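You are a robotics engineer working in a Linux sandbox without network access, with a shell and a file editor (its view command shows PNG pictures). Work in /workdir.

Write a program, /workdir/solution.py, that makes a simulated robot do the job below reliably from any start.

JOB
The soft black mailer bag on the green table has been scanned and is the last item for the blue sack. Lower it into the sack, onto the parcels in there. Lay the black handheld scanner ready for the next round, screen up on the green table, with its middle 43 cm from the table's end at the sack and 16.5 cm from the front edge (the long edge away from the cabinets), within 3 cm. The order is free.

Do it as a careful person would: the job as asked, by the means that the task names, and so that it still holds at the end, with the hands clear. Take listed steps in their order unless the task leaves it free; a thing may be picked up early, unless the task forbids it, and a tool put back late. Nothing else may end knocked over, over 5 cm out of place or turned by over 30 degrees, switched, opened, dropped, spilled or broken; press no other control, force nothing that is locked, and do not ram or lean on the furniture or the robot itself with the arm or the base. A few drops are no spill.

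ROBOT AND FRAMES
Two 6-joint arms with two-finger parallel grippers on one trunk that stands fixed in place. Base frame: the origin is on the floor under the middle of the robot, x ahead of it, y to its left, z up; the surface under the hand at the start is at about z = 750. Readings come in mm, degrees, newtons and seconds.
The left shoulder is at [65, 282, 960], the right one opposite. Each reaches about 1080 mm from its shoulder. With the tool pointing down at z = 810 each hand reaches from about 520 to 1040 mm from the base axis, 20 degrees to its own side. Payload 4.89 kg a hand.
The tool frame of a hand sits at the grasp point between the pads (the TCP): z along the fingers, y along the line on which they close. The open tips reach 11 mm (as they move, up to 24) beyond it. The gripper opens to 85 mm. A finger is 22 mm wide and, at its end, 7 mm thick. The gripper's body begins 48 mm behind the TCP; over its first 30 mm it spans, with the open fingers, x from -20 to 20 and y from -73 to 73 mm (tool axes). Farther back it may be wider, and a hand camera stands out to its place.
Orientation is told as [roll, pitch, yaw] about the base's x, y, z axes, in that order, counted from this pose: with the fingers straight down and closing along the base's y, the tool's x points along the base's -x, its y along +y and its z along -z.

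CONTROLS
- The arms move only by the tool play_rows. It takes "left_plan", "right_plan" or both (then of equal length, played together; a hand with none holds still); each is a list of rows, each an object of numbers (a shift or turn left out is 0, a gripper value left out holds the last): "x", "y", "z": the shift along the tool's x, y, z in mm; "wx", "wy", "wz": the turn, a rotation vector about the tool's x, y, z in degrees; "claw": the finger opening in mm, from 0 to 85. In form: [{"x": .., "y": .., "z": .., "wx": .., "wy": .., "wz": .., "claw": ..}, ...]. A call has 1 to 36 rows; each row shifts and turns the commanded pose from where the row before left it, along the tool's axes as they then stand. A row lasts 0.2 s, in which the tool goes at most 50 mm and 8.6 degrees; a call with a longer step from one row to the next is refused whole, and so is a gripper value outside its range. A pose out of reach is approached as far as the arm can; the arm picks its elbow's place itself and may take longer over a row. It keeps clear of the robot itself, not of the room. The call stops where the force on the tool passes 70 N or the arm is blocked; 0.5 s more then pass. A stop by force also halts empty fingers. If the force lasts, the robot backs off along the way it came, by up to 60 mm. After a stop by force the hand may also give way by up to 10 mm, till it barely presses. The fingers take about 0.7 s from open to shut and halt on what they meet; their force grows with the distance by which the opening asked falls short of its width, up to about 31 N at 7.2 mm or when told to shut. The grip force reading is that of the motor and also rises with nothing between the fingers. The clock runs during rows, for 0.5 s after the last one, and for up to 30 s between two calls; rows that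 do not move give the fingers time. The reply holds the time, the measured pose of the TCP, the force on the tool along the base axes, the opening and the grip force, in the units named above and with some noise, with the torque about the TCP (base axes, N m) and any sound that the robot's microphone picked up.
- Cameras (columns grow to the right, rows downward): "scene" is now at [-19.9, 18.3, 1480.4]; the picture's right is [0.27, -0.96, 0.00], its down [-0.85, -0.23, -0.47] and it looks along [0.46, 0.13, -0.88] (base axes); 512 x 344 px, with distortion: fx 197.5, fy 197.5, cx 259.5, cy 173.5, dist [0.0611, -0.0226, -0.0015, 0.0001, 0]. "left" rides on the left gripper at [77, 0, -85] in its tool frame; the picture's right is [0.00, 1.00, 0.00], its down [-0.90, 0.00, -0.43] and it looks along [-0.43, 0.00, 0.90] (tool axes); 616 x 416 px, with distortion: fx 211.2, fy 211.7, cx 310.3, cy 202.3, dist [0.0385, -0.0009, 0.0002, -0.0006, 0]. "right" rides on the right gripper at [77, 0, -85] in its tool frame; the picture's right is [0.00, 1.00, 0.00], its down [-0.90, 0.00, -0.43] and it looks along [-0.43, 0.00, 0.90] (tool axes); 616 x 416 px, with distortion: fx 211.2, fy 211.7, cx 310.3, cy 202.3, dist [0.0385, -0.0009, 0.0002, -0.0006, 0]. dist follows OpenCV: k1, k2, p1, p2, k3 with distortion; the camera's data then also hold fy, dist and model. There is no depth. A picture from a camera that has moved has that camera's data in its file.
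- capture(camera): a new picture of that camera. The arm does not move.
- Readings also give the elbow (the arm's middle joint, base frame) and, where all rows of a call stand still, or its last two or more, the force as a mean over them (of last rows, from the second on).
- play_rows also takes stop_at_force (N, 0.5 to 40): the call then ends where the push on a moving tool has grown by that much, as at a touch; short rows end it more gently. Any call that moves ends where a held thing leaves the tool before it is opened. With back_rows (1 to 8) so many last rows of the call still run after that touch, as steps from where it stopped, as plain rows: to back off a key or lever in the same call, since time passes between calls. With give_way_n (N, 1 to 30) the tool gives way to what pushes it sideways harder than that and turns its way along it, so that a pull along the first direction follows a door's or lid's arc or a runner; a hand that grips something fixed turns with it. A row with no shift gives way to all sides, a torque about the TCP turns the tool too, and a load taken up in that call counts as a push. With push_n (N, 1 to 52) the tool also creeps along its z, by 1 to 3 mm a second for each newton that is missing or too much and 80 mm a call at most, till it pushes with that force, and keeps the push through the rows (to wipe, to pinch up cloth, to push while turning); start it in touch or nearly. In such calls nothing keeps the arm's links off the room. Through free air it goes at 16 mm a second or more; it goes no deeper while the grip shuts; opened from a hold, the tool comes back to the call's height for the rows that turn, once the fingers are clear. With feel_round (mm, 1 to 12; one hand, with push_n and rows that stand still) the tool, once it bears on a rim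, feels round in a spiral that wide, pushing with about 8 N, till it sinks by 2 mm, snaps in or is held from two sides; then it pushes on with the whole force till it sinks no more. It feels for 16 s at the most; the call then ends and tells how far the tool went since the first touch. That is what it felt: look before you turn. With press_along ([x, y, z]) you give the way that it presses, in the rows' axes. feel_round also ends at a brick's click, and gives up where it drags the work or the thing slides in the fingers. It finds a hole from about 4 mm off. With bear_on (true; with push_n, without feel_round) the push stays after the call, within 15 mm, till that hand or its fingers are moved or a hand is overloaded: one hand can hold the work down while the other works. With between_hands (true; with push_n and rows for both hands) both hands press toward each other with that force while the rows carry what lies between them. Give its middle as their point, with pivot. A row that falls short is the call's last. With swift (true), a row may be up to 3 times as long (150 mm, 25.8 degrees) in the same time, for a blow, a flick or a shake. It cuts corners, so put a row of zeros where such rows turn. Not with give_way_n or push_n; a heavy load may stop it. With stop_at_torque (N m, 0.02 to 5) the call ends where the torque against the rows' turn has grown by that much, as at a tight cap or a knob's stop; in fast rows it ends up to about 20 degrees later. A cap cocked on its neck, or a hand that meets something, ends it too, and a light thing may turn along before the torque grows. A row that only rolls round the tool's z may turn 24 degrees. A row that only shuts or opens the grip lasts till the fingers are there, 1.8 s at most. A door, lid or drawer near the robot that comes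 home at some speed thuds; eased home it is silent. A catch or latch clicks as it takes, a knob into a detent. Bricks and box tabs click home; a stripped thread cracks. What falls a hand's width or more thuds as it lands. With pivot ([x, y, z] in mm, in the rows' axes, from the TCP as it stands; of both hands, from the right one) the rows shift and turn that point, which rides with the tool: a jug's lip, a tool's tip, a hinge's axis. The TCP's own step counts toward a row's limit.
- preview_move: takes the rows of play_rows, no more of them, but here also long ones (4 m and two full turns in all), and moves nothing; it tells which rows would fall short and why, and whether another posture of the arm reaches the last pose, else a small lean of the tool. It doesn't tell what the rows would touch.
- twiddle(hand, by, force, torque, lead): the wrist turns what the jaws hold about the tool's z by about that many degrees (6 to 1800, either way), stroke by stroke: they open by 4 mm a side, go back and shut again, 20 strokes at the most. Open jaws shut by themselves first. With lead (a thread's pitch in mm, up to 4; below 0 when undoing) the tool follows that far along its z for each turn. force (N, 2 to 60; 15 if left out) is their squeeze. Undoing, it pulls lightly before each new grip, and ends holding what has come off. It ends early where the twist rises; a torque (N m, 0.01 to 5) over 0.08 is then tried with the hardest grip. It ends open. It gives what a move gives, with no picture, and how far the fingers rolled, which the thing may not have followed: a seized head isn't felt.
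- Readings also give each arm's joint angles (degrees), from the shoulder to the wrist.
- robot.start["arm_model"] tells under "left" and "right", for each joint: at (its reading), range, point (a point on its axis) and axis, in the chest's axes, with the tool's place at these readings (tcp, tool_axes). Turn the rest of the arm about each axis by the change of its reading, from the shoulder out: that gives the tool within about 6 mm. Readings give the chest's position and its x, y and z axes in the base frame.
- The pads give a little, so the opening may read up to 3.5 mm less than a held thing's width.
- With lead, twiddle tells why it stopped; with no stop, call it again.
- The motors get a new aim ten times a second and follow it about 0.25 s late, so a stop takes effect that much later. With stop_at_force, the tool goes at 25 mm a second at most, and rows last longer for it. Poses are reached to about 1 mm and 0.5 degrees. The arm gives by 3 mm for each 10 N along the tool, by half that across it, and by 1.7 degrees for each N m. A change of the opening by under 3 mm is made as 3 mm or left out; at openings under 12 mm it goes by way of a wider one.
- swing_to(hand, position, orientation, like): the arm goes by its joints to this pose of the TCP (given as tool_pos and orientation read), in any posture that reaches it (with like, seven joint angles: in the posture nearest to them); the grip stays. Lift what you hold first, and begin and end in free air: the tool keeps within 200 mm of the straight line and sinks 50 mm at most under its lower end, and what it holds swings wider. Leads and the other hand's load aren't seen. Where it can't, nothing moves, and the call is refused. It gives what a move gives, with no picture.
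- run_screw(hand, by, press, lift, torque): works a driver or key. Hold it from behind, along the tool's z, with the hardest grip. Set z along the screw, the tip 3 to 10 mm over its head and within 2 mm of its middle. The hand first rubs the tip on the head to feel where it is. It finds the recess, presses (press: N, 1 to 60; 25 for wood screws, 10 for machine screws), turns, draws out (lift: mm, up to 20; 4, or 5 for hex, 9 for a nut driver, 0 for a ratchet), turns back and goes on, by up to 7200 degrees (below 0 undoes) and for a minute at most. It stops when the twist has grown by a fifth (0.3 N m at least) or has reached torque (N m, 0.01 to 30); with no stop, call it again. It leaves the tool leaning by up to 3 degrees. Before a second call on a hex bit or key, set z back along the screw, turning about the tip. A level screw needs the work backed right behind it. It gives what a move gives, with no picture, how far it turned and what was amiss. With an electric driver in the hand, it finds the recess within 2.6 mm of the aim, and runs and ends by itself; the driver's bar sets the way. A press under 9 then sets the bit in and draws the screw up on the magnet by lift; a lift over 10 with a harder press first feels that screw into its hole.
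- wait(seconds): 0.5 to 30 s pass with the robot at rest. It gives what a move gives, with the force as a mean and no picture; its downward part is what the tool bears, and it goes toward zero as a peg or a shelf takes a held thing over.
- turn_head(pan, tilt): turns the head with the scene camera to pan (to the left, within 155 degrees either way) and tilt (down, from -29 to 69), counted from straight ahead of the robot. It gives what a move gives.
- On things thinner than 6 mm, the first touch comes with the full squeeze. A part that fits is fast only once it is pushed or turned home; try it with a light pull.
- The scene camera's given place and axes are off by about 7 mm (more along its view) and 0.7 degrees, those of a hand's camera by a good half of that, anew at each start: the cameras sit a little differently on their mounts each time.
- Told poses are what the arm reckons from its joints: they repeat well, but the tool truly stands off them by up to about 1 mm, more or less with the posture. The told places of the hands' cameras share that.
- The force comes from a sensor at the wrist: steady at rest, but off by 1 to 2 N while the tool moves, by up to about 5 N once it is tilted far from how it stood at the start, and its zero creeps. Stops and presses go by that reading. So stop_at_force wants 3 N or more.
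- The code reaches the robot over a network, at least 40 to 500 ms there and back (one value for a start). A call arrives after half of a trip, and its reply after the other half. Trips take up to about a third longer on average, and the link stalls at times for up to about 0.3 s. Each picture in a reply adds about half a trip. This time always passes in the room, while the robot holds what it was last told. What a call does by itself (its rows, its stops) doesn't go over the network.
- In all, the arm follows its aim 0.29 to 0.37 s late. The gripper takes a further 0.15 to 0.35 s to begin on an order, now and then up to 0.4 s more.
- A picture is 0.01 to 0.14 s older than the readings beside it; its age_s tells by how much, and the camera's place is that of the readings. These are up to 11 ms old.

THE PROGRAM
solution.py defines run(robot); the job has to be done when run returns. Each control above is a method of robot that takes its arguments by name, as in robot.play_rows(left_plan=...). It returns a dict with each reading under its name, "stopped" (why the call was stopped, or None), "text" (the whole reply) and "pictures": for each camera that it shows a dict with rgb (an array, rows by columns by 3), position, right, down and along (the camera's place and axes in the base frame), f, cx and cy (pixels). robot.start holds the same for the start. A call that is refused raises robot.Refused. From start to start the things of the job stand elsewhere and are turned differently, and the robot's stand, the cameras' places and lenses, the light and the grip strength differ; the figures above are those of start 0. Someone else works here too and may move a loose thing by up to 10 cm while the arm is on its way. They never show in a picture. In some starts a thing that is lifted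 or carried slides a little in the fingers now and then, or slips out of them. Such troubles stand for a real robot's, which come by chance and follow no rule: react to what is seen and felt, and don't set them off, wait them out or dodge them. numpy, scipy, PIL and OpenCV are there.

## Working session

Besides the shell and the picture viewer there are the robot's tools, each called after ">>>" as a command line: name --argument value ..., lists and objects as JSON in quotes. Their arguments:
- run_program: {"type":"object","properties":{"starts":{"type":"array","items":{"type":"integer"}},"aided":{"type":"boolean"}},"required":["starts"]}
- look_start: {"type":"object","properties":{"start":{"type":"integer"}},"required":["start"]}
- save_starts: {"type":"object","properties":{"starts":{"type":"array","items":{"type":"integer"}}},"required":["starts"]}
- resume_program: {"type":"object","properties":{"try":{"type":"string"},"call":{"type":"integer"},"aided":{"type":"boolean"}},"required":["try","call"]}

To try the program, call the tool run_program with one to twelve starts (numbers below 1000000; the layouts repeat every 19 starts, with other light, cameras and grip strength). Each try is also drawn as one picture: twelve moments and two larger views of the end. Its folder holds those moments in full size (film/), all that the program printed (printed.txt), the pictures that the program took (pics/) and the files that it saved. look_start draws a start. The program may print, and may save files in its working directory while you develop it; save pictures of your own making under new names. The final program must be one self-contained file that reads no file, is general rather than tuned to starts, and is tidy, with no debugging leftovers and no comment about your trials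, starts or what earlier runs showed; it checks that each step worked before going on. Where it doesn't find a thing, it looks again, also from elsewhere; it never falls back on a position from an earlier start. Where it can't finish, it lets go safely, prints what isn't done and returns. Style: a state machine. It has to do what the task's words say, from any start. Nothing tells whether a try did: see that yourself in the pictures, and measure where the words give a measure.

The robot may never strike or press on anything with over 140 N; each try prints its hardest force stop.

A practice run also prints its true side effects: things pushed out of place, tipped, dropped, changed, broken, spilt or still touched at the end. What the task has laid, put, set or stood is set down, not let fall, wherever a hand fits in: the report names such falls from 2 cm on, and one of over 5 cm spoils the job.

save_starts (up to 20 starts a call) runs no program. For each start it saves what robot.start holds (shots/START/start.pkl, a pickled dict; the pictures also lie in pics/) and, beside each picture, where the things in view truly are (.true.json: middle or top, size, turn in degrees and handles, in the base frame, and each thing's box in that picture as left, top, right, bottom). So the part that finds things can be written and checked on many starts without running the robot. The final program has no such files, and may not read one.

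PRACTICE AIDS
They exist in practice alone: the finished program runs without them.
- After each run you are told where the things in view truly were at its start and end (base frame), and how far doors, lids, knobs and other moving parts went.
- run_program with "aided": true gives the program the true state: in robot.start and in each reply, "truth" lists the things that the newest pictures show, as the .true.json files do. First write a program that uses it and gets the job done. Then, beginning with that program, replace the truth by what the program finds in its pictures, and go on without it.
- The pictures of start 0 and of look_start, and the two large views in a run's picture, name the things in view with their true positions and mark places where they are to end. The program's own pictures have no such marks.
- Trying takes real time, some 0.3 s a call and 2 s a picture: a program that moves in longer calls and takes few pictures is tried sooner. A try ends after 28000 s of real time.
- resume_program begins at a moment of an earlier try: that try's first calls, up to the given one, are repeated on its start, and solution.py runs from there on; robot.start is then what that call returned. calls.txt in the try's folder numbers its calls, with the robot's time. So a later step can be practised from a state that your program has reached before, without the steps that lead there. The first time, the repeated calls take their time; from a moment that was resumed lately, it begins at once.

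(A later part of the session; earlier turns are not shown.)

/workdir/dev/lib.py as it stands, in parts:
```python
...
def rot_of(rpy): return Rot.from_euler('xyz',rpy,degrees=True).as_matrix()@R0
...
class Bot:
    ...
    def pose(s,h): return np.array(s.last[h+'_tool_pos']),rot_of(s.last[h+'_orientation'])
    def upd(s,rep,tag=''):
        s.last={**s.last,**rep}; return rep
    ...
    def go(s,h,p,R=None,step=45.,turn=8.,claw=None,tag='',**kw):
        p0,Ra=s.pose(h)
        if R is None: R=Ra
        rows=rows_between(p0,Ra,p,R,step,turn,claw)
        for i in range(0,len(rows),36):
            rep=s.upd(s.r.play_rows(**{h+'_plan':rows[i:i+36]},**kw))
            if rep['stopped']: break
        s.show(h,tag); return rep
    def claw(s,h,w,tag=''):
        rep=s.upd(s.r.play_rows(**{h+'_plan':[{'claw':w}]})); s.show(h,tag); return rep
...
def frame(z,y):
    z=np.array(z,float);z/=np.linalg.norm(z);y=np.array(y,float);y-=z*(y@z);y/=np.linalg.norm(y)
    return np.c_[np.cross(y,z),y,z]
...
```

View /workdir/pics/b.png

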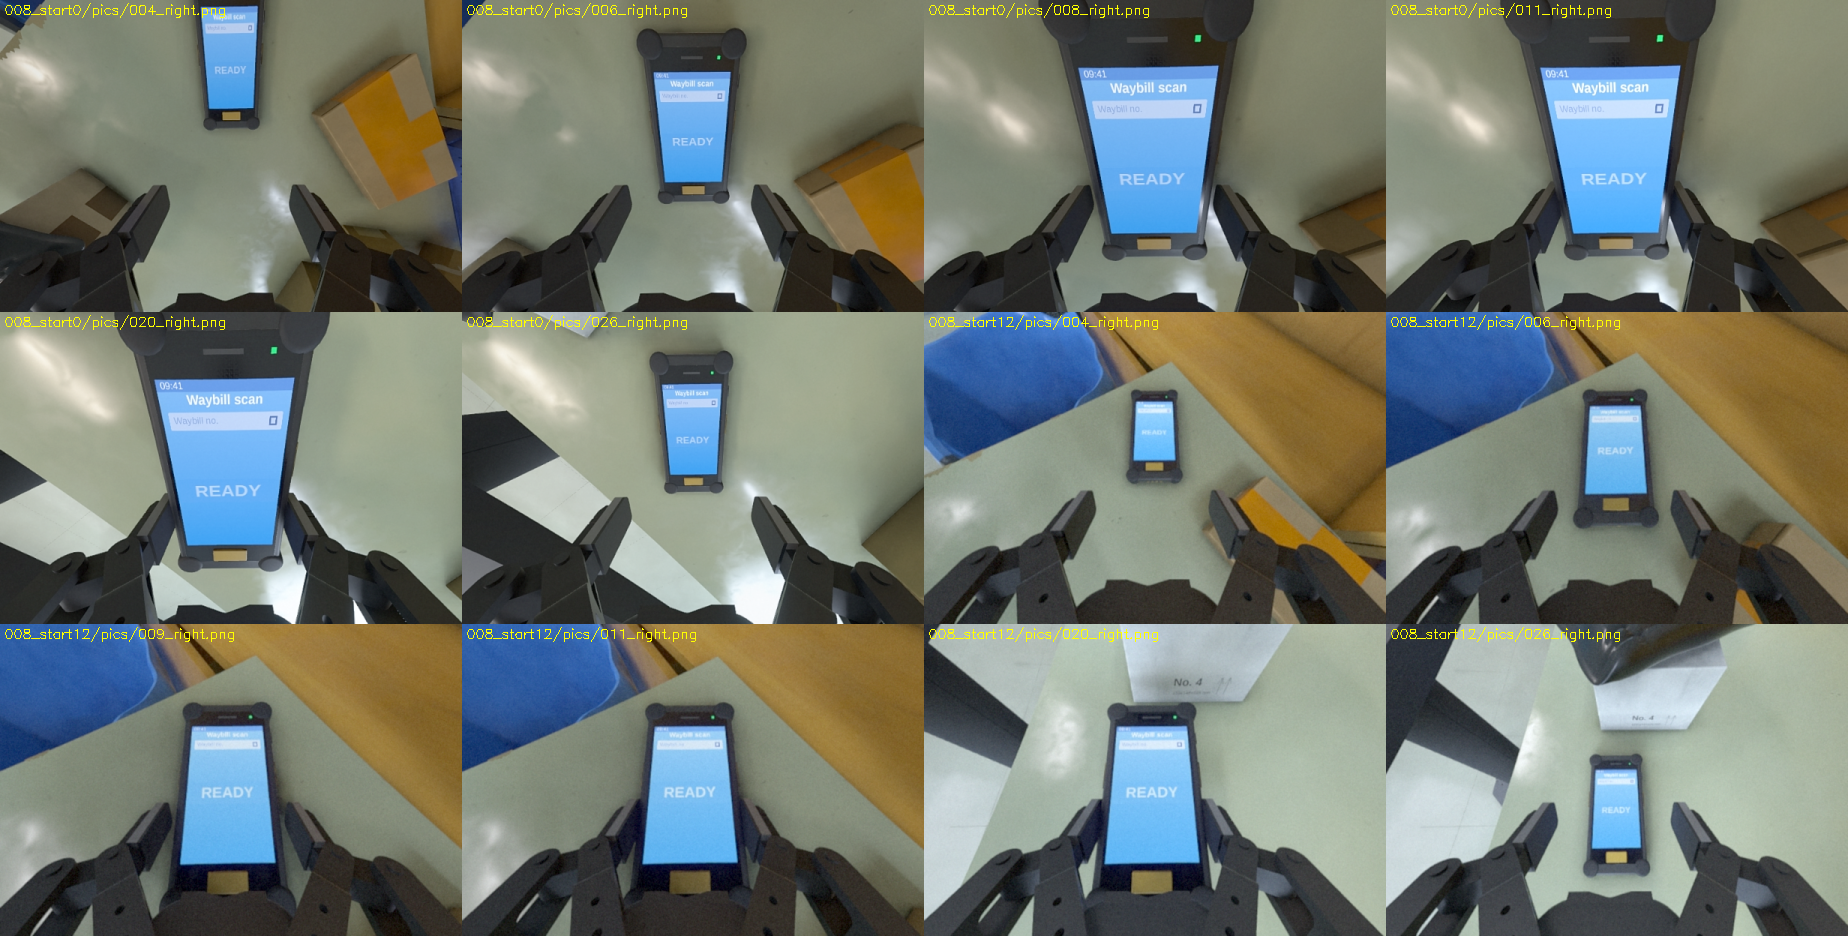

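```bash
cd /workdir; cat > dev/e8.py <<'E'
def R_(lean,yaw=53):
    a=np.array([np.cos(np.radians(yaw)),np.sin(np.radians(yaw)),0]); s,c=np.sin(np.radians(lean)),np.cos(np.radians(lean))
    z=a*s+[0,0,-c]; x=a*c+[0,0,s]
    return np.c_[x,np.cross(z,x),z],a
def tilt(phi,yaw=92):
    u=np.array([np.cos(np.radians(yaw)),np.sin(np.radians(yaw)),0]); s,c=np.sin(np.radians(phi)),np.cos(np.radians(phi))
    return frame(u*s+[0,0,-c],u*c+[0,0,s])
def run(robot):
    b=Bot(robot); W={}; pics={}
    def note(tag=''):
        for t in b.last.get('truth',[]):
            o=W.get(t['name']); W[t['name']]=t
            if o and 'centre' in t and 'key' not in t['name'] and 'sack' not in t['name'] and np.linalg.norm(np.subtract(o['centre'],t['centre']))>4: print('   MOVED',tag,t['name'],o['centre'],'->',t['centre'],t.get('yaw'),t.get('tilt'),t.get('corners'))
    def snap(c,tag):
        p=b.snap(c); note(tag); pics[tag]=(p,b.last['truth'],{k:v for k,v in b.last.items() if k.endswith(('_pos','orientation'))})
    def look(h,cam,pitch,tag,roll=0):
        R=rot_of([roll,pitch,0]); b.go(h,np.array(cam)-R@[77,0,-85],R,tag=tag); snap(h,tag)
    def save(): pickle.dump(pics,open('views.pkl','wb'))
    note()
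    b.go('left',[620,400,1100]); b.go('right',[560,-330,1100])
    b.upd(robot.turn_head(pan=5,tilt=52)); snap('scene','scene')
    o=np.array(W['green table']['top'])-[677,-499,750]
    look('right',o+[450,-250,1170],15,'front')
    look('left',o+[450,130,1200],15,'end')
    m=np.array(W['black mailer bag']['centre'])
    look('left',[m[0],m[1]-30,1230],10,'top')
    look('left',[m[0]+110,m[1]+250,1080],15,'side',roll=-20)
    look('left',o+[790,476,1100],10,'sack')
    for k,d in enumerate([(770,415,700),(770,535,700),(820,476,640)]): look('left',o+d,0,'in%d'%k)
    b.go('left',o+[780,450,950],rot_of([0,0,0]))
    def lost(rep): return rep['stopped'] and 'left the tool' in rep['stopped']
    def mailer():
        snap('scene','m0')
        M=W['black mailer bag']; c=np.array(max(M['corners'],key=lambda p:p[1])); d=np.array(M['centre'])-c; d[2]=0; d/=np.linalg.norm(d)
        R=frame(d,[0,0,1])
        b.go('left',c-190*d+[0,0,130],frame(d-[0,0,1],d+[0,0,1])); snap('left','m1')
        b.go('left',c-50*d+[0,0,70],R); snap('left','m2')
        b.go('left',c-50*d,R); snap('left','m3')
        b.go('left',c+24*d,R,step=15); snap('left','m4')
        b.claw('left',0); snap('left','m5')
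        for k,(p,Q,st) in enumerate([(c+24*d+[0,0,70],R,15),(o+[690,400,960],R,25),(o+[770,470,950],frame([0,0,-1],d),25),(o+[790,470,950],tilt(0),25),(o+[780,450,680],tilt(15),25),(o+[765,450,480],tilt(35),15)]):
            rep=b.go('left',p,Q,step=st,tag='carry'); snap('left','c%d'%k)
            if k in(0,3): snap('scene','cs%d'%k)
            if lost(rep): print('LOST'); b.upd(robot.wait(seconds=1)); snap('scene','lost'); return
        b.go('left',o+[765,450,400],stop_at_force=3)
        b.go('left',o+[765,420,400],tilt(40),step=8)
        b.go('left',o+[765,400,360],tilt(40),step=8); snap('left','l0')
        b.claw('left',85)
        b.go('left',o+[765,385,325],tilt(35),step=8); snap('left','l1')
        b.go('left',o+[765,350,330],tilt(25),step=8)
        b.go('left',o+[765,350,420],tilt(10),step=20)
        look('left',o+[770,476,660],0,'laid')
        b.go('left',o+[780,460,1000],tilt(0))
    def scanner():
        b.go('right',[650,-200,1000],R_(0)[0]); snap('scene','s0')
        for k in range(3):
            c=np.array(W['handheld scanner']['centre']); yaw=W['handheld scanner']['yaw']+90; lean=45 if np.hypot(c[0]-60,c[1]+420)>935 else 0
            R,a=R_(lean,yaw); g=c-25*a; g[2]=770
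            b.go('right',g-[130,50,50][k]*R[:,2]-(20*a if k==0 else 0),R); snap('right','s%d'%(k+1))
        goal=o+[473,-235,750]
        b.go('right',g,R,stop_at_force=5); b.claw('right',0); snap('right','s4')
        R2,a2=R_(lean,90 if lean else yaw)
        for k,(p,Q) in enumerate([(g+[0,0,40]-15*a,R),(o+[730,-200,810],R2),(goal-25*a2+[0,0,60],R2)]):
            rep=b.go('right',p,Q,step=20,tag='carry'); snap('right','sc%d'%k)
            if lost(rep): print('LOST'); b.upd(robot.wait(seconds=1)); snap('right','slost'); return
        b.go('right',goal-25*a2+[0,0,10],R2,stop_at_force=4)
        b.claw('right',85); p,_=b.pose('right')
        b.go('right',p+[0,0,150],R2,step=20); snap('right','send')
    mailer(); save(); scanner(); save()
    print('END',W['black mailer bag']['centre']-o,W['handheld scanner']['centre']-o)
E
cat dev/lib.py dev/e8.py > solution.py; echo "print('.'*3000) if False else None" >/dev/null
```

```text
(no output)
```

>>> run_program --starts '[1,2,3,4,5,6]' --aided true

```text
start 1: the program ran to its end; ended at 137 s after 79 calls; force stops 0; side effects: none; picture: runs/009_start1/film.png
truly, at the start (base frame, mm): black mailer bag middle [519.0, -71.0, 874.0]; blue sack middle [815.0, 426.0, 321.0]; handheld scanner middle [845.0, -271.0, 760.0], turned -37.0 degrees; green table top [677.0, -549.0, 750.0], turned -94.0 degrees; held parcel middle [520.0, -80.0, 804.0], turned -90.0 degrees; front scan key middle [810.0, -319.0, 770.0], slid to -0.0 (shut 0.0, open 1.0); left scan key middle [822.0, -239.0, 760.0], slid to -0.0 (shut 0.0, open 1.0); tall parcel middle [891.0, -472.0, 843.0], turned -45.0 degrees; long parcel middle [711.0, -583.0, 787.0], turned -52.0 degrees
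truly, at the end (base frame, mm): black mailer bag middle [719.0, 353.0, 255.0]; blue sack middle [814.0, 426.0, 320.0]; handheld scanner middle [473.0, -284.0, 760.0], turned -37.0 degrees; green table top [677.0, -549.0, 750.0], turned -94.0 degrees; front scan key middle [438.0, -332.0, 770.0], slid to -0.0 (shut 0.0, open 1.0); right scan key middle [510.0, -297.0, 760.0], slid to -0.0 (shut 0.0, open 1.0); left scan key middle [450.0, -252.0, 760.0], slid to -0.0 (shut 0.0, open 1.0); held parcel middle [520.0, -80.0, 804.0], turned -90.0 degrees; long parcel middle [711.0, -583.0, 787.0], turned -52.0 degrees
truly, parts that move: front scan key slides from 0 (shut) to 1 (open) mm: -0 at the start, -0 to -0 on the way, -0 at the end; left scan key slides from 0 (shut) to 1 (open) mm: -0 at the start, -0 to -0 on the way, -0 at the end; left cabinet left door turns from 0 (shut) to 100 (open) degrees: 4.6 at the start, 4.6 to 4.6 on the way, 4.6 at the end; right scan key slides from 0 (shut) to 1 (open) mm: -0 at the start, -0 to -0 on the way, -0 at the end; scanner power key slides from 0 (shut) to 1 (open) mm: -0 at the start, -0 to -0 on the way, -0 at the end
None
 t 108.6 right [819.1, -306.2, 900.5] [-0.1, 0.1, -126.6] F [0.1, -0.1, 0.4] T [0.0, 0.03, -0.02] gap 85.2 grip 0.1 q [-1.6, 42.4, 0.0, 67.3, 109.6, 89.9, 125.0] stop None
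 t 110.7 right [829.8, -291.3, 819.9] [0.0, 0.0, -127.1] F [-0.1, 0.1, 0.1] T [-0.01, -0.02, 0.0] gap 85.2 grip 0.1 q [-0.4, 48.8, 0.0, 68.2, 117.0, 90.0, 126.7] stop None
 t 112.5 right [829.7, -290.4, 819.8] [0.0, 0.1, -127.1] F [-0.1, -0.5, 0.0] T [0.07, 0.0, 0.01] gap 85.2 grip 0.1 q [-0.3, 48.8, 0.0, 68.3, 117.2, 89.9, 126.7] stop None
 t 116.1 right [830.0, -291.6, 769.5] [0.0, 0.1, -127.1] F [-0.2, 0.3, -0.1] T [-0.05, -0.01, -0.01] gap 85.2 grip 0.0 q [-0.4, 52.4, 0.0, 69.7, 122.1, 89.9, 126.6] stop None
 t 118.6 right [829.9, -291.6, 769.8] [0.0, 0.1, -127.0] F [-1.1, 0.9, 0.1] T [0.19, -0.25, 0.14] gap 73.9 grip 41.4 q [-0.4, 52.3, 0.0, 69.7, 122.1, 89.9, 126.6] stop None
carry t 120.8 right [820.8, -302.6, 809.6] [-0.1, 0.0, -127.1] F [-0.4, 0.6, -2.5] T [-0.12, 0.0, -0.02] gap 73.9 grip 41.4 q [-1.3, 48.1, 0.0, 71.2, 119.3, 90.0, 125.8] stop None
   MOVED sc0 handheld scanner [845.0, -271.0, 760.0] -> [836.0, -282.0, 800.0] -37.0 0 None
carry t 123.7 right [729.9, -250.7, 809.8] [0.1, -0.1, -126.7] F [-0.3, 0.4, -2.9] T [-0.11, 0.02, -0.02] gap 73.9 grip 41.1 q [3.1, 38.9, 0.0, 88.6, 127.5, 90.1, 129.7] stop None
   MOVED sc1 handheld scanner [836.0, -282.0, 800.0] -> [745.0, -230.0, 801.0] -36.0 0 None
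carry t 128.1 right [457.5, -304.3, 810.5] [0.2, 0.0, -127.1] F [0.5, 0.1, -2.9] T [-0.04, 0.14, -0.03] gap 73.9 grip 41.3 q [-2.6, 10.0, 0.0, 136.3, 146.5, 90.1, 124.5] stop None
   MOVED sc2 handheld scanner [745.0, -230.0, 801.0] -> [473.0, -284.0, 801.0] -37.0 0 None
 t 131.8 right [457.8, -304.5, 769.7] [0.0, 0.0, -127.1] F [0.0, -0.3, -2.0] T [-0.02, 0.05, -0.01] gap 73.9 grip 41.2 q [-2.7, 17.1, 0.0, 137.8, 154.9, 90.0, 124.4] stop stopped in row 2 (right hand): the force on the tool changed by as much as was asked; the commanded pose now lies on the row's line, as far along as the tool got
 t 133.4 right [458.0, -304.6, 770.0] [0.1, 0.0, -127.1] F [0.0, 0.3, 0.7] T [-0.05, 0.02, -0.01] gap 85.2 grip 0.1 q [-2.7, 17.1, 0.0, 137.7, 154.9, 90.1, 124.5] stop None
 t 136.1 right [458.5, -305.3, 919.1] [0.1, 0.0, -127.1] F [-0.7, 0.5, -0.5] T [-0.08, -0.08, -0.04] gap 85.2 grip 0.0 q [-2.7, -4.1, 0.0, 128.8, 124.8, 90.1, 124.4] stop None
   MOVED send handheld scanner [473.0, -284.0, 801.0] -> [473.0, -284.0, 760.0] -37.0 0 None
END [719. 403. 255.] [ 473. -234.  760.]

start 2: the program ran to its end; ended at 99 s after 75 calls; force stops 0; side effects: none; picture: runs/009_start2/film.png
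truly, at the start (base frame, mm): black mailer bag middle [469.0, -21.0, 874.0]; blue sack middle [765.0, 476.0, 321.0]; handheld scanner middle [699.0, -185.0, 760.0], turned -37.0 degrees; green table top [627.0, -499.0, 750.0], turned -94.0 degrees; front scan key middle [664.0, -233.0, 770.0], slid to -0.0 (shut 0.0, open 1.0); tall parcel middle [841.0, -422.0, 843.0], turned -45.0 degrees; left scan key middle [676.0, -153.0, 760.0], slid to -0.0 (shut 0.0, open 1.0); long parcel middle [661.0, -533.0, 787.0], turned -52.0 degrees; patterned parcel middle [926.0, -514.0, 856.0], turned -72.0 degrees; orange-taped parcel middle [951.0, -211.0, 765.0], turned -87.0 degrees; held parcel middle [470.0, -30.0, 804.0], turned -90.0 degrees; grey parcel middle [813.0, -666.0, 859.0], turned -60.0 degrees; big parcel middle [658.0, -738.0, 988.0], turned -66.0 degrees
truly, at the end (base frame, mm): black mailer bag middle [666.0, 396.0, 254.0]; blue sack middle [764.0, 475.0, 320.0]; handheld scanner middle [691.0, -192.0, 760.0], turned -37.0 degrees; green table top [627.0, -499.0, 750.0], turned -94.0 degrees; left scan key middle [669.0, -160.0, 760.0], slid to -0.0 (shut 0.0, open 1.0); right scan key middle [728.0, -205.0, 760.0], slid to -0.0 (shut 0.0, open 1.0); held parcel middle [470.0, -30.0, 804.0], turned -90.0 degrees; orange-taped parcel middle [951.0, -211.0, 765.0], turned -87.0 degrees; tall parcel middle [841.0, -422.0, 843.0], turned -45.0 degrees; long parcel middle [661.0, -533.0, 787.0], turned -52.0 degrees; patterned parcel middle [926.0, -514.0, 856.0], turned -72.0 degrees
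truly, parts that move: front scan key slides from 0 (shut) to 1 (open) mm: -0 at the start, -0 to -0 on the way, -0 at the end; left scan key slides from 0 (shut) to 1 (open) mm: -0 at the start, -0 to -0 on the way, -0 at the end; left cabinet left door turns from 0 (shut) to 100 (open) degrees: 4.6 at the start, 4.6 to 4.6 on the way, 4.6 at the end; right scan key slides from 0 (shut) to 1 (open) mm: -0 at the start, -0 to -0 on the way, -0 at the end; scanner power key slides from 0 (shut) to 1 (open) mm: -0 at the start, -0 to -0 on the way, -0 at the end
[-0.4, 0.4, -0.7] T [0.06, 0.06, -0.07] gap 84.8 grip 0.0 q [3.4, 95.7, 0.0, 62.6, 155.8, 115.0, 5.7] stop None
 t 76.0 left [715.1, 350.4, 420.6] [10.0, 0.0, 1.9] F [0.0, -0.3, 0.4] T [0.04, 0.03, -0.03] gap 85.1 grip 0.0 q [-2.0, 80.8, 0.0, 79.4, 160.3, 100.0, 0.0] stop None
laid t 78.5 left [797.5, 475.6, 574.8] [-0.1, -0.2, 0.2] F [-0.4, 0.3, 0.0] T [-0.05, -0.05, -0.01] gap 85.1 grip 0.0 q [-14.8, 66.5, 0.0, 76.4, 143.1, 89.8, -14.6] stop None
   MOVED laid black mailer bag [701.0, 474.0, 276.0] -> [666.0, 396.0, 254.0] None None [[743.0, 486.0, 280.0], [599.0, 494.0, 234.0], [588.0, 302.0, 227.0], [733.0, 294.0, 273.0]]
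 t 82.2 left [730.5, 461.1, 998.8] [0.0, 0.1, 1.8] F [0.3, -0.2, 0.6] T [0.02, 0.02, 0.0] gap 85.1 grip 0.0 q [-15.0, 25.1, 0.0, 80.2, 105.2, 90.1, -13.2] stop None
 t 86.0 right [650.1, -199.6, 999.6] [-0.1, -0.2, -126.7] F [0.2, 0.5, 0.2] T [-0.07, 0.03, 0.01] gap 85.1 grip 0.1 q [8.2, 19.6, 0.0, 87.9, 107.3, 90.1, 135.0] stop None
 t 87.5 right [671.7, -220.6, 900.6] [0.0, 0.0, -127.1] F [0.3, 0.3, 0.2] T [-0.04, 0.06, 0.02] gap 85.1 grip 0.1 q [6.0, 26.7, 0.0, 93.6, 120.2, 90.0, 133.2] stop None
 t 88.8 right [684.4, -205.1, 819.8] [0.0, -0.1, -127.1] F [0.3, 0.8, -0.1] T [-0.1, 0.03, 0.01] gap 85.1 grip 0.0 q [7.3, 34.8, 0.0, 94.3, 129.1, 90.1, 134.4] stop None
 t 89.8 right [684.3, -205.2, 819.8] [0.1, 0.0, -127.2] F [0.2, 0.6, 0.1] T [-0.08, 0.04, 0.02] gap 85.1 grip 0.0 q [7.3, 34.8, 0.0, 94.4, 129.2, 90.1, 134.5] stop None
 t 92.6 right [683.1, -204.5, 770.6] [-0.3, 0.3, -126.7] F [0.3, 0.7, 0.4] T [-0.1, 0.06, 0.02] gap 85.1 grip 0.2 q [7.2, 39.1, 0.0, 95.9, 135.0, 89.6, 133.8] stop None
 t 94.5 right [683.2, -204.6, 771.0] [-0.2, 0.3, -126.7] F [0.0, 1.0, 2.3] T [-0.23, 0.09, -0.01] gap 73.9 grip 37.2 q [7.2, 39.1, 0.0, 95.9, 135.1, 89.6, 133.9] stop None
carry t 95.9 right [675.0, -216.8, 809.1] [-0.2, 0.1, -127.2] F [0.2, 0.7, -3.2] T [-0.16, 0.07, -0.01] gap 73.9 grip 37.8 q [6.3, 34.3, 0.0, 97.1, 131.4, 89.8, 133.5] stop None
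   MOVED sc0 handheld scanner [698.0, -185.0, 760.0] -> [690.0, -197.0, 799.0] -37.0 0 None
carry t 97.2 right [680.0, -200.0, 810.0] [0.3, -0.3, -126.7] F [0.1, 0.5, 0.2] T [-0.06, 0.0, 0.01] gap 53.2 grip 1.9 q [7.9, 35.4, 0.0, 95.0, 130.4, 90.4, 134.7] stop stopped in row 1 (right hand): the held thing left the tool; the commanded pose is now the measured one
   MOVED sc1 handheld scanner [690.0, -197.0, 799.0] -> [691.0, -192.0, 760.0] -37.0 0 None
LOST
END [716. 396. 254.] [ 741. -192.  760.]

start 3: the program ran to its end; ended at 127 s after 79 calls; force stops 0; side effects: none; picture: runs/009_start3/film.png
truly, at the start (base frame, mm): black mailer bag middle [469.0, -71.0, 874.0]; blue sack middle [765.0, 426.0, 321.0]; handheld scanner middle [816.0, 38.0, 760.0], turned -37.0 degrees; green table top [627.0, -549.0, 750.0], turned -94.0 degrees; held parcel middle [470.0, -80.0, 804.0], turned -90.0 degrees; front scan key middle [781.0, -10.0, 770.0], slid to -0.0 (shut 0.0, open 1.0)
truly, at the end (base frame, mm): black mailer bag middle [669.0, 352.0, 255.0]; blue sack middle [764.0, 425.0, 320.0]; handheld scanner middle [422.0, -285.0, 760.0], turned -37.0 degrees; green table top [627.0, -549.0, 750.0], turned -94.0 degrees; front scan key middle [387.0, -332.0, 770.0], slid to -0.0 (shut 0.0, open 1.0); right scan key middle [459.0, -298.0, 760.0], slid to -0.0 (shut 0.0, open 1.0); left scan key middle [399.0, -253.0, 760.0], slid to -0.0 (shut 0.0, open 1.0); held parcel middle [470.0, -80.0, 804.0], turned -90.0 degrees; long parcel middle [661.0, -583.0, 787.0], turned -52.0 degrees
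truly, parts that move: front scan key slides from 0 (shut) to 1 (open) mm: -0 at the start, -0 to -0 on the way, -0 at the end; left scan key slides from 0 (shut) to 1 (open) mm: -0 at the start, -0 to -0 on the way, -0 at the end; left cabinet left door turns from 0 (shut) to 100 (open) degrees: 4.6 at the start, 4.6 to 4.6 on the way, 4.6 at the end; right scan key slides from 0 (shut) to 1 (open) mm: -0 at the start, -0 to -0 on the way, -0 at the end; scanner power key slides from 0 (shut) to 1 (open) mm: -0 at the start, -0 to -0 on the way, -0 at the end
07.7, 89.8, 135.2] stop None
 t 99.1 right [788.1, 2.1, 900.5] [-0.2, -0.1, -127.0] F [-0.4, -0.4, 0.1] T [0.05, -0.07, -0.01] gap 85.3 grip 0.1 q [20.9, 54.3, 0.0, 45.3, 99.5, 89.9, 147.9] stop None
 t 100.9 right [800.8, 17.4, 819.5] [0.1, 0.1, -127.0] F [0.1, -0.2, 0.4] T [0.04, 0.0, 0.0] gap 85.3 grip 0.1 q [21.6, 61.0, 0.0, 44.5, 105.6, 90.1, 148.6] stop None
 t 103.3 right [801.0, 19.2, 819.6] [0.2, 0.1, -127.0] F [-0.3, -0.1, -0.4] T [0.0, -0.04, -0.01] gap 85.3 grip 0.0 q [21.7, 61.1, 0.0, 44.3, 105.6, 90.1, 148.7] stop None
 t 106.7 right [801.4, 18.5, 769.7] [-0.2, -0.2, -127.0] F [0.3, -0.3, 0.4] T [0.04, 0.04, 0.0] gap 85.3 grip 0.0 q [21.6, 64.3, 0.0, 45.5, 109.4, 89.9, 148.6] stop None
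 t 108.8 right [801.3, 18.3, 770.2] [-0.1, -0.1, -126.9] F [0.2, 0.1, 0.4] T [-0.17, 0.1, 0.04] gap 74.1 grip 38.5 q [21.6, 64.1, 0.0, 45.7, 109.7, 90.0, 148.6] stop None
carry t 110.8 right [792.2, 6.1, 810.2] [-0.1, -0.3, -127.0] F [0.2, 0.4, -2.1] T [-0.09, 0.08, 0.0] gap 74.1 grip 38.5 q [21.1, 59.4, 0.0, 49.1, 108.1, 90.1, 148.1] stop None
   MOVED sc0 handheld scanner [816.0, 38.0, 761.0] -> [807.0, 26.0, 800.0] -37.0 0 None
carry t 115.0 right [680.1, -250.2, 808.8] [-0.1, -0.1, -127.0] F [0.0, 0.3, -2.3] T [-0.09, 0.03, -0.01] gap 74.1 grip 38.2 q [3.3, 33.9, 0.0, 97.9, 131.7, 90.0, 130.3] stop None
   MOVED sc1 handheld scanner [807.0, 26.0, 800.0] -> [695.0, -231.0, 799.0] -37.0 0 None
carry t 119.2 right [408.3, -305.1, 809.1] [0.3, 0.2, -126.9] F [0.1, 0.0, -2.3] T [-0.03, 0.06, 0.01] gap 74.1 grip 38.6 q [-3.1, 4.5, 0.0, 143.7, 148.6, 90.1, 123.8] stop None
   MOVED sc2 handheld scanner [695.0, -231.0, 799.0] -> [423.0, -286.0, 799.0] -37.0 0 None
 t 122.5 right [407.6, -304.5, 770.4] [0.2, 0.1, -127.0] F [0.1, 0.1, -2.2] T [-0.06, 0.06, 0.0] gap 74.1 grip 38.2 q [-3.1, 12.5, 0.0, 145.4, 158.1, 90.0, 123.9] stop stopped in row 2 (right hand): the force on the tool changed by as much as was asked; the commanded pose now lies on the row's line, as far along as the tool got
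 t 124.0 right [407.7, -304.4, 770.5] [0.3, 0.1, -126.9] F [-0.2, 0.2, 0.3] T [-0.03, -0.02, -0.01] gap 85.3 grip 0.1 q [-3.0, 12.5, 0.0, 145.4, 158.2, 90.1, 123.9] stop None
 t 126.5 right [408.1, -305.2, 919.7] [-0.2, 0.3, -126.9] F [-0.3, -0.1, -0.6] T [0.0, -0.04, -0.01] gap 85.3 grip 0.0 q [-3.4, -12.0, 0.0, 135.1, 123.1, 89.6, 123.5] stop None
   MOVED send handheld scanner [423.0, -286.0, 799.0] -> [422.0, -285.0, 760.0] -37.0 0 None
END [719. 402. 255.] [ 472. -235.  760.]

start 4: the program ran to its end; ended at 131 s after 79 calls; force stops 0; side effects: none; picture: runs/009_start4/film.png
truly, at the start (base frame, mm): black mailer bag middle [519.0, 29.0, 874.0]; blue sack middle [815.0, 526.0, 321.0]; handheld scanner middle [987.0, 101.0, 760.0], turned -37.0 degrees; green table top [677.0, -449.0, 750.0], turned -94.0 degrees; held parcel middle [520.0, 20.0, 804.0], turned -90.0 degrees
truly, at the end (base frame, mm): black mailer bag middle [717.0, 448.0, 255.0]; blue sack middle [814.0, 525.0, 320.0]; handheld scanner middle [474.0, -185.0, 760.0], turned 0.0 degrees; front scan key middle [474.0, -244.0, 770.0], slid to -0.0 (shut 0.0, open 1.0); right scan key middle [511.0, -173.0, 760.0], slid to -0.0 (shut 0.0, open 1.0); held parcel middle [520.0, 20.0, 804.0], turned -90.0 degrees; long parcel middle [711.0, -483.0, 787.0], turned -52.0 degrees
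truly, parts that move: front scan key slides from 0 (shut) to 1 (open) mm: -0 at the start, -0 to -0 on the way, -0 at the end; left scan key slides from 0 (shut) to 1 (open) mm: -0 at the start, -0 to -0 on the way, -0 at the end; left cabinet left door turns from 0 (shut) to 100 (open) degrees: 4.6 at the start, 4.6 to 4.6 on the way, 4.6 at the end; right scan key slides from 0 (shut) to 1 (open) mm: -0 at the start, -0 to -0 on the way, -0 at the end
None
 t 101.2 right [904.1, -8.1, 862.4] [0.0, 44.7, -126.9] F [-2.2, 0.2, -0.1] T [-0.01, -0.25, -0.16] gap 85.0 grip 0.0 q [10.6, 59.0, 0.0, 62.3, 157.4, 61.6, 146.9] stop None
 t 103.6 right [951.0, 53.1, 806.0] [-0.3, 45.3, -127.4] F [-2.6, -0.1, -1.0] T [0.07, -0.33, -0.16] gap 85.0 grip 0.0 q [14.1, 74.3, 0.0, 39.8, 152.2, 63.5, 150.6] stop None
 t 105.3 right [951.1, 52.9, 805.0] [0.2, 45.0, -127.0] F [-2.2, -0.3, -0.8] T [0.09, -0.27, -0.14] gap 85.0 grip 0.1 q [14.2, 74.3, 0.0, 39.8, 152.1, 63.9, 150.4] stop None
 t 108.8 right [971.5, 80.9, 770.0] [0.1, 44.9, -126.5] F [-2.2, -0.1, -0.5] T [0.05, -0.26, -0.13] gap 85.0 grip 0.1 q [15.5, 85.5, 0.0, 21.4, 145.1, 64.4, 151.1] stop None
 t 111.5 right [971.7, 80.6, 770.3] [0.2, 45.0, -126.5] F [-2.0, -0.6, -0.8] T [0.04, -0.2, -0.11] gap 74.1 grip 39.7 q [15.5, 85.4, 0.0, 21.5, 145.3, 64.4, 151.2] stop None
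carry t 113.7 right [962.8, 68.7, 808.5] [0.1, 44.8, -127.1] F [-2.0, 0.6, -3.3] T [-0.04, -0.22, -0.17] gap 74.1 grip 39.3 q [15.0, 77.9, 0.0, 31.6, 147.7, 64.5, 151.2] stop None
   MOVED sc0 handheld scanner [987.0, 101.0, 761.0] -> [979.0, 89.0, 799.0] -37.0 0 None
carry t 118.4 right [730.7, -149.4, 809.9] [0.2, 45.1, -90.0] F [-1.3, 0.3, -2.7] T [-0.06, -0.11, -0.13] gap 74.1 grip 40.1 q [-3.0, 43.5, 0.0, 92.7, 133.5, 45.0, 86.0] stop None
   MOVED sc1 handheld scanner [979.0, 89.0, 799.0] -> [731.0, -124.0, 800.0] 0.0 0 None
carry t 122.7 right [472.2, -210.9, 810.1] [-0.3, 45.0, -90.1] F [-1.3, 0.1, -2.6] T [-0.04, -0.11, -0.13] gap 74.1 grip 39.3 q [-13.6, 18.7, 0.0, 137.3, 142.6, 46.7, 71.0] stop None
   MOVED sc2 handheld scanner [731.0, -124.0, 800.0] -> [472.0, -185.0, 800.0] 0.0 0 None
 t 126.1 right [473.7, -210.6, 770.3] [0.1, 45.0, -89.8] F [-1.9, 1.1, -2.5] T [-0.09, -0.2, -0.19] gap 74.1 grip 39.3 q [-13.6, 26.2, 0.0, 137.7, 150.7, 46.6, 70.9] stop stopped in row 2 (right hand): the force on the tool changed by as much as was asked; the commanded pose now lies on the row's line, as far along as the tool got
 t 127.7 right [473.7, -210.6, 770.5] [0.1, 45.0, -89.8] F [-2.0, 1.3, -0.1] T [-0.11, -0.21, -0.2] gap 85.0 grip 0.0 q [-13.5, 26.2, 0.0, 137.7, 150.6, 46.6, 71.0] stop None
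 t 130.4 right [473.3, -211.1, 920.8] [0.1, 44.9, -89.8] F [-2.1, 0.2, -0.9] T [0.08, -0.21, -0.21] gap 85.0 grip 0.0 q [-13.6, 1.5, 0.0, 132.0, 120.3, 46.7, 71.0] stop None
   MOVED send handheld scanner [472.0, -185.0, 800.0] -> [474.0, -185.0, 760.0] 0.0 0 None
END [717. 398. 255.] [ 474. -235.  760.]

start 5: the program ran to its end; ended at 112 s after 79 calls; force stops 0; side effects: none; picture: runs/009_start5/film.png
truly, at the start (base frame, mm): black mailer bag middle [519.0, -71.0, 874.0]; blue sack middle [815.0, 426.0, 321.0]; handheld scanner middle [896.0, 51.0, 760.0], turned -37.0 degrees; green table top [677.0, -549.0, 750.0], turned -94.0 degrees; held parcel middle [520.0, -80.0, 804.0], turned -90.0 degrees; tall parcel middle [891.0, -472.0, 843.0], turned -45.0 degrees; long parcel middle [711.0, -583.0, 787.0], turned -52.0 degrees; left scan key middle [873.0, 83.0, 760.0], slid to -0.0 (shut 0.0, open 1.0)
truly, at the end (base frame, mm): black mailer bag middle [717.0, 346.0, 255.0]; blue sack middle [814.0, 426.0, 320.0]; handheld scanner middle [473.0, -284.0, 760.0], turned 0.0 degrees; front scan key middle [473.0, -343.0, 770.0], slid to -0.0 (shut 0.0, open 1.0); left scan key middle [435.0, -272.0, 760.0], slid to -0.0 (shut 0.0, open 1.0); held parcel middle [520.0, -80.0, 804.0], turned -90.0 degrees; long parcel middle [711.0, -583.0, 787.0], turned -52.0 degrees
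truly, parts that move: left scan key slides from 0 (shut) to 1 (open) mm: -0 at the start, -0 to -0 on the way, -0 at the end; front scan key slides from 0 (shut) to 1 (open) mm: -0 at the start, -0 to -0 on the way, -0 at the end; left cabinet left door turns from 0 (shut) to 100 (open) degrees: 4.6 at the start, 4.6 to 4.6 on the way, 4.6 at the end; right scan key slides from 0 (shut) to 1 (open) mm: -0 at the start, -0 to -0 on the way, -0 at the end
.0, 88.1, 107.4, 89.8, 135.2] stop None
 t 88.5 right [813.0, -58.7, 862.7] [0.2, 44.6, -126.7] F [-1.1, -2.5, 0.2] T [0.23, -0.12, 0.03] gap 85.2 grip 0.1 q [7.9, 47.0, 0.0, 86.9, 168.7, 60.2, 144.3] stop None
 t 90.0 right [860.8, 3.7, 806.1] [0.1, 45.4, -126.6] F [-0.8, -2.5, 0.2] T [0.21, -0.06, 0.08] gap 85.2 grip 0.1 q [12.0, 59.8, 0.0, 71.4, 168.6, 62.1, 148.3] stop None
 t 91.2 right [859.7, 2.3, 805.1] [-0.3, 45.2, -127.5] F [-0.7, -2.5, 0.7] T [0.17, -0.04, 0.08] gap 85.2 grip 0.1 q [12.0, 59.7, 0.0, 71.7, 168.6, 62.4, 148.9] stop None
 t 94.1 right [880.3, 31.2, 770.0] [0.1, 44.7, -127.2] F [-1.0, -2.1, 0.5] T [0.14, -0.08, 0.03] gap 85.2 grip 0.0 q [13.9, 66.5, 0.0, 62.9, 167.1, 63.9, 150.2] stop None
 t 96.1 right [880.5, 31.6, 770.3] [0.2, 44.7, -126.9] F [-4.2, -4.6, 3.5] T [-0.06, 0.16, 0.03] gap 74.1 grip 40.8 q [13.9, 66.5, 0.0, 62.8, 166.9, 63.8, 150.0] stop None
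carry t 97.6 right [872.2, 18.5, 809.2] [-0.2, 45.0, -127.3] F [-1.2, -2.1, -1.9] T [0.09, -0.06, 0.0] gap 74.1 grip 41.6 q [13.0, 61.3, 0.0, 67.2, 165.9, 63.0, 149.5] stop None
   MOVED sc0 handheld scanner [896.0, 52.0, 760.0] -> [887.0, 39.0, 800.0] -37.0 0 None
carry t 101.7 right [730.9, -250.8, 809.6] [0.1, 45.0, -89.6] F [1.2, -2.2, -2.0] T [0.11, 0.13, 0.12] gap 74.1 grip 41.4 q [-11.6, 41.6, 0.0, 93.3, 123.3, 46.2, 73.4] stop None
   MOVED sc1 handheld scanner [887.0, 39.0, 800.0] -> [730.0, -225.0, 801.0] 1.0 0 None
carry t 105.4 right [473.4, -309.5, 809.6] [0.1, 44.9, -89.7] F [1.2, -2.3, -2.1] T [0.14, 0.15, 0.14] gap 74.1 grip 41.1 q [-27.0, 16.4, 0.0, 135.4, 127.3, 51.0, 54.0] stop None
   MOVED sc2 handheld scanner [730.0, -225.0, 801.0] -> [473.0, -284.0, 800.0] 1.0 0 None
 t 108.2 right [473.0, -309.4, 770.4] [0.1, 44.9, -90.2] F [1.2, -2.3, -1.4] T [0.18, 0.1, 0.09] gap 74.1 grip 41.5 q [-27.1, 23.2, 0.0, 136.6, 135.5, 50.9, 54.4] stop stopped in row 2 (right hand): the force on the tool changed by as much as was asked; the commanded pose now lies on the row's line, as far along as the tool got
 t 109.6 right [473.0, -309.4, 770.4] [0.1, 44.9, -90.2] F [0.8, -2.7, 0.5] T [0.21, 0.08, 0.08] gap 85.2 grip 0.0 q [-27.1, 23.2, 0.0, 136.5, 135.6, 51.0, 54.4] stop None
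 t 111.9 right [473.0, -310.5, 920.7] [0.3, 45.1, -89.7] F [1.2, -2.3, 0.2] T [0.22, 0.12, 0.1] gap 85.2 grip 0.0 q [-27.3, 0.5, 0.0, 129.5, 105.4, 50.9, 53.7] stop None
   MOVED send handheld scanner [473.0, -284.0, 800.0] -> [473.0, -284.0, 760.0] 0.0 0 None
END [717. 396. 255.] [ 473. -234.  760.]

start 6: the program ran to its end; ended at 103 s after 79 calls; force stops 0; side effects: none; picture: runs/009_start6/film.png
truly, at the start (base frame, mm): black mailer bag middle [519.0, -21.0, 874.0]; blue sack middle [815.0, 476.0, 321.0]; handheld scanner middle [767.0, -150.0, 760.0], turned -37.0 degrees; green table top [677.0, -499.0, 750.0], turned -94.0 degrees; front scan key middle [732.0, -198.0, 770.0], slid to -0.0 (shut 0.0, open 1.0); left scan key middle [744.0, -118.0, 760.0], slid to -0.0 (shut 0.0, open 1.0); held parcel middle [520.0, -30.0, 804.0], turned -90.0 degrees; tall parcel middle [891.0, -422.0, 843.0], turned -45.0 degrees; long parcel middle [711.0, -533.0, 787.0], turned -52.0 degrees; orange-taped parcel middle [1001.0, -211.0, 765.0], turned -87.0 degrees; patterned parcel middle [976.0, -514.0, 856.0], turned -72.0 degrees
truly, at the end (base frame, mm): black mailer bag middle [718.0, 400.0, 255.0]; blue sack middle [814.0, 475.0, 320.0]; handheld scanner middle [472.0, -236.0, 760.0], turned -36.0 degrees; green table top [677.0, -499.0, 750.0], turned -94.0 degrees; front scan key middle [437.0, -283.0, 770.0], slid to -0.0 (shut 0.0, open 1.0); left scan key middle [449.0, -204.0, 760.0], slid to -0.0 (shut 0.0, open 1.0); right scan key middle [510.0, -248.0, 760.0], slid to -0.0 (shut 0.0, open 1.0); held parcel middle [520.0, -30.0, 804.0], turned -90.0 degrees; long parcel middle [711.0, -533.0, 787.0], turned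 -52.0 degrees
truly, parts that move: front scan key slides from 0 (shut) to 1 (open) mm: -0 at the start, -0 to -0 on the way, -0 at the end; left scan key slides from 0 (shut) to 1 (open) mm: -0 at the start, -0 to -0 on the way, -0 at the end; left cabinet left door turns from 0 (shut) to 100 (open) degrees: 4.6 at the start, 4.6 to 4.6 on the way, 4.6 at the end; right scan key slides from 0 (shut) to 1 (open) mm: -0 at the start, -0 to -0 on the way, -0 at the end; scanner power key slides from 0 (shut) to 1 (open) mm: -0 at the start, -0 to -0 on the way, -0 at the end
 135.1] stop None
 t 82.9 right [739.5, -185.2, 900.1] [-0.2, 0.2, -127.1] F [-0.5, 0.0, 0.3] T [0.0, -0.06, 0.0] gap 85.2 grip 0.2 q [8.2, 35.9, 0.0, 78.5, 114.4, 89.8, 135.4] stop None
 t 84.2 right [752.6, -170.3, 820.3] [0.1, -0.1, -126.7] F [0.2, 0.2, 0.5] T [-0.01, 0.02, 0.0] gap 85.2 grip 0.1 q [9.4, 43.3, 0.0, 78.6, 121.9, 90.2, 136.1] stop None
 t 85.2 right [752.6, -170.3, 820.4] [0.1, 0.0, -127.3] F [-0.1, -0.2, 0.7] T [0.02, 0.0, -0.01] gap 85.2 grip 0.0 q [9.4, 43.2, 0.0, 78.7, 122.0, 90.1, 136.6] stop None
 t 88.1 right [751.8, -169.4, 769.9] [0.1, -0.1, -127.2] F [-0.1, 0.2, 0.6] T [-0.03, 0.01, -0.01] gap 85.2 grip 0.2 q [9.5, 47.1, 0.0, 80.1, 127.3, 90.1, 136.7] stop None
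 t 90.2 right [751.8, -169.6, 770.2] [0.2, -0.1, -127.2] F [-0.2, -0.2, 2.8] T [-0.07, -0.04, 0.0] gap 74.1 grip 22.7 q [9.5, 47.1, 0.0, 80.1, 127.3, 90.2, 136.6] stop None
carry t 91.6 right [743.0, -182.1, 809.4] [-0.2, 0.2, -126.7] F [-0.4, 0.3, -2.6] T [-0.08, -0.01, -0.03] gap 74.1 grip 22.3 q [8.4, 42.5, 0.0, 81.9, 124.5, 89.7, 135.1] stop None
   MOVED sc0 handheld scanner [767.0, -150.0, 760.0] -> [758.0, -162.0, 800.0] -36.0 1 None
carry t 92.9 right [729.4, -200.8, 809.5] [-0.2, 0.1, -127.1] F [0.0, 0.4, -2.4] T [-0.1, 0.06, -0.01] gap 74.1 grip 23.0 q [7.1, 40.4, 0.0, 85.8, 126.1, 89.8, 134.3] stop None
   MOVED sc1 handheld scanner [758.0, -162.0, 800.0] -> [744.0, -181.0, 800.0] -37.0 0 None
carry t 96.6 right [458.9, -255.8, 810.2] [0.3, -0.2, -127.1] F [0.1, 0.1, -2.3] T [-0.04, 0.07, -0.01] gap 74.1 grip 22.4 q [4.5, 12.1, 0.0, 133.5, 145.6, 90.3, 131.6] stop None
   MOVED sc2 handheld scanner [744.0, -181.0, 800.0] -> [474.0, -236.0, 798.0] -37.0 4 None
 t 99.0 right [458.0, -254.9, 776.8] [-0.2, -0.1, -126.6] F [-0.3, 0.2, -2.7] T [-0.07, -0.02, -0.02] gap 74.1 grip 23.2 q [4.4, 17.3, 0.0, 134.8, 152.0, 89.9, 131.0] stop stopped in row 2 (right hand): the force on the tool changed by as much as was asked; the commanded pose now lies on the row's line, as far along as the tool got
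 t 100.4 right [457.9, -254.8, 777.1] [-0.1, 0.0, -126.6] F [-0.5, 0.1, 0.1] T [-0.01, -0.08, -0.02] gap 85.2 grip 0.1 q [4.4, 17.3, 0.0, 134.8, 151.9, 89.9, 131.0] stop None
 t 102.8 right [457.2, -254.8, 926.8] [0.0, 0.1, -127.1] F [-0.3, -0.1, -0.2] T [0.0, -0.04, -0.03] gap 85.2 grip 0.0 q [4.4, -2.5, 0.0, 125.9, 123.4, 89.9, 131.5] stop None
   MOVED send handheld scanner [474.0, -236.0, 798.0] -> [472.0, -236.0, 760.0] -36.0 0 None
END [718. 400. 255.] [ 472. -236.  760.]
```

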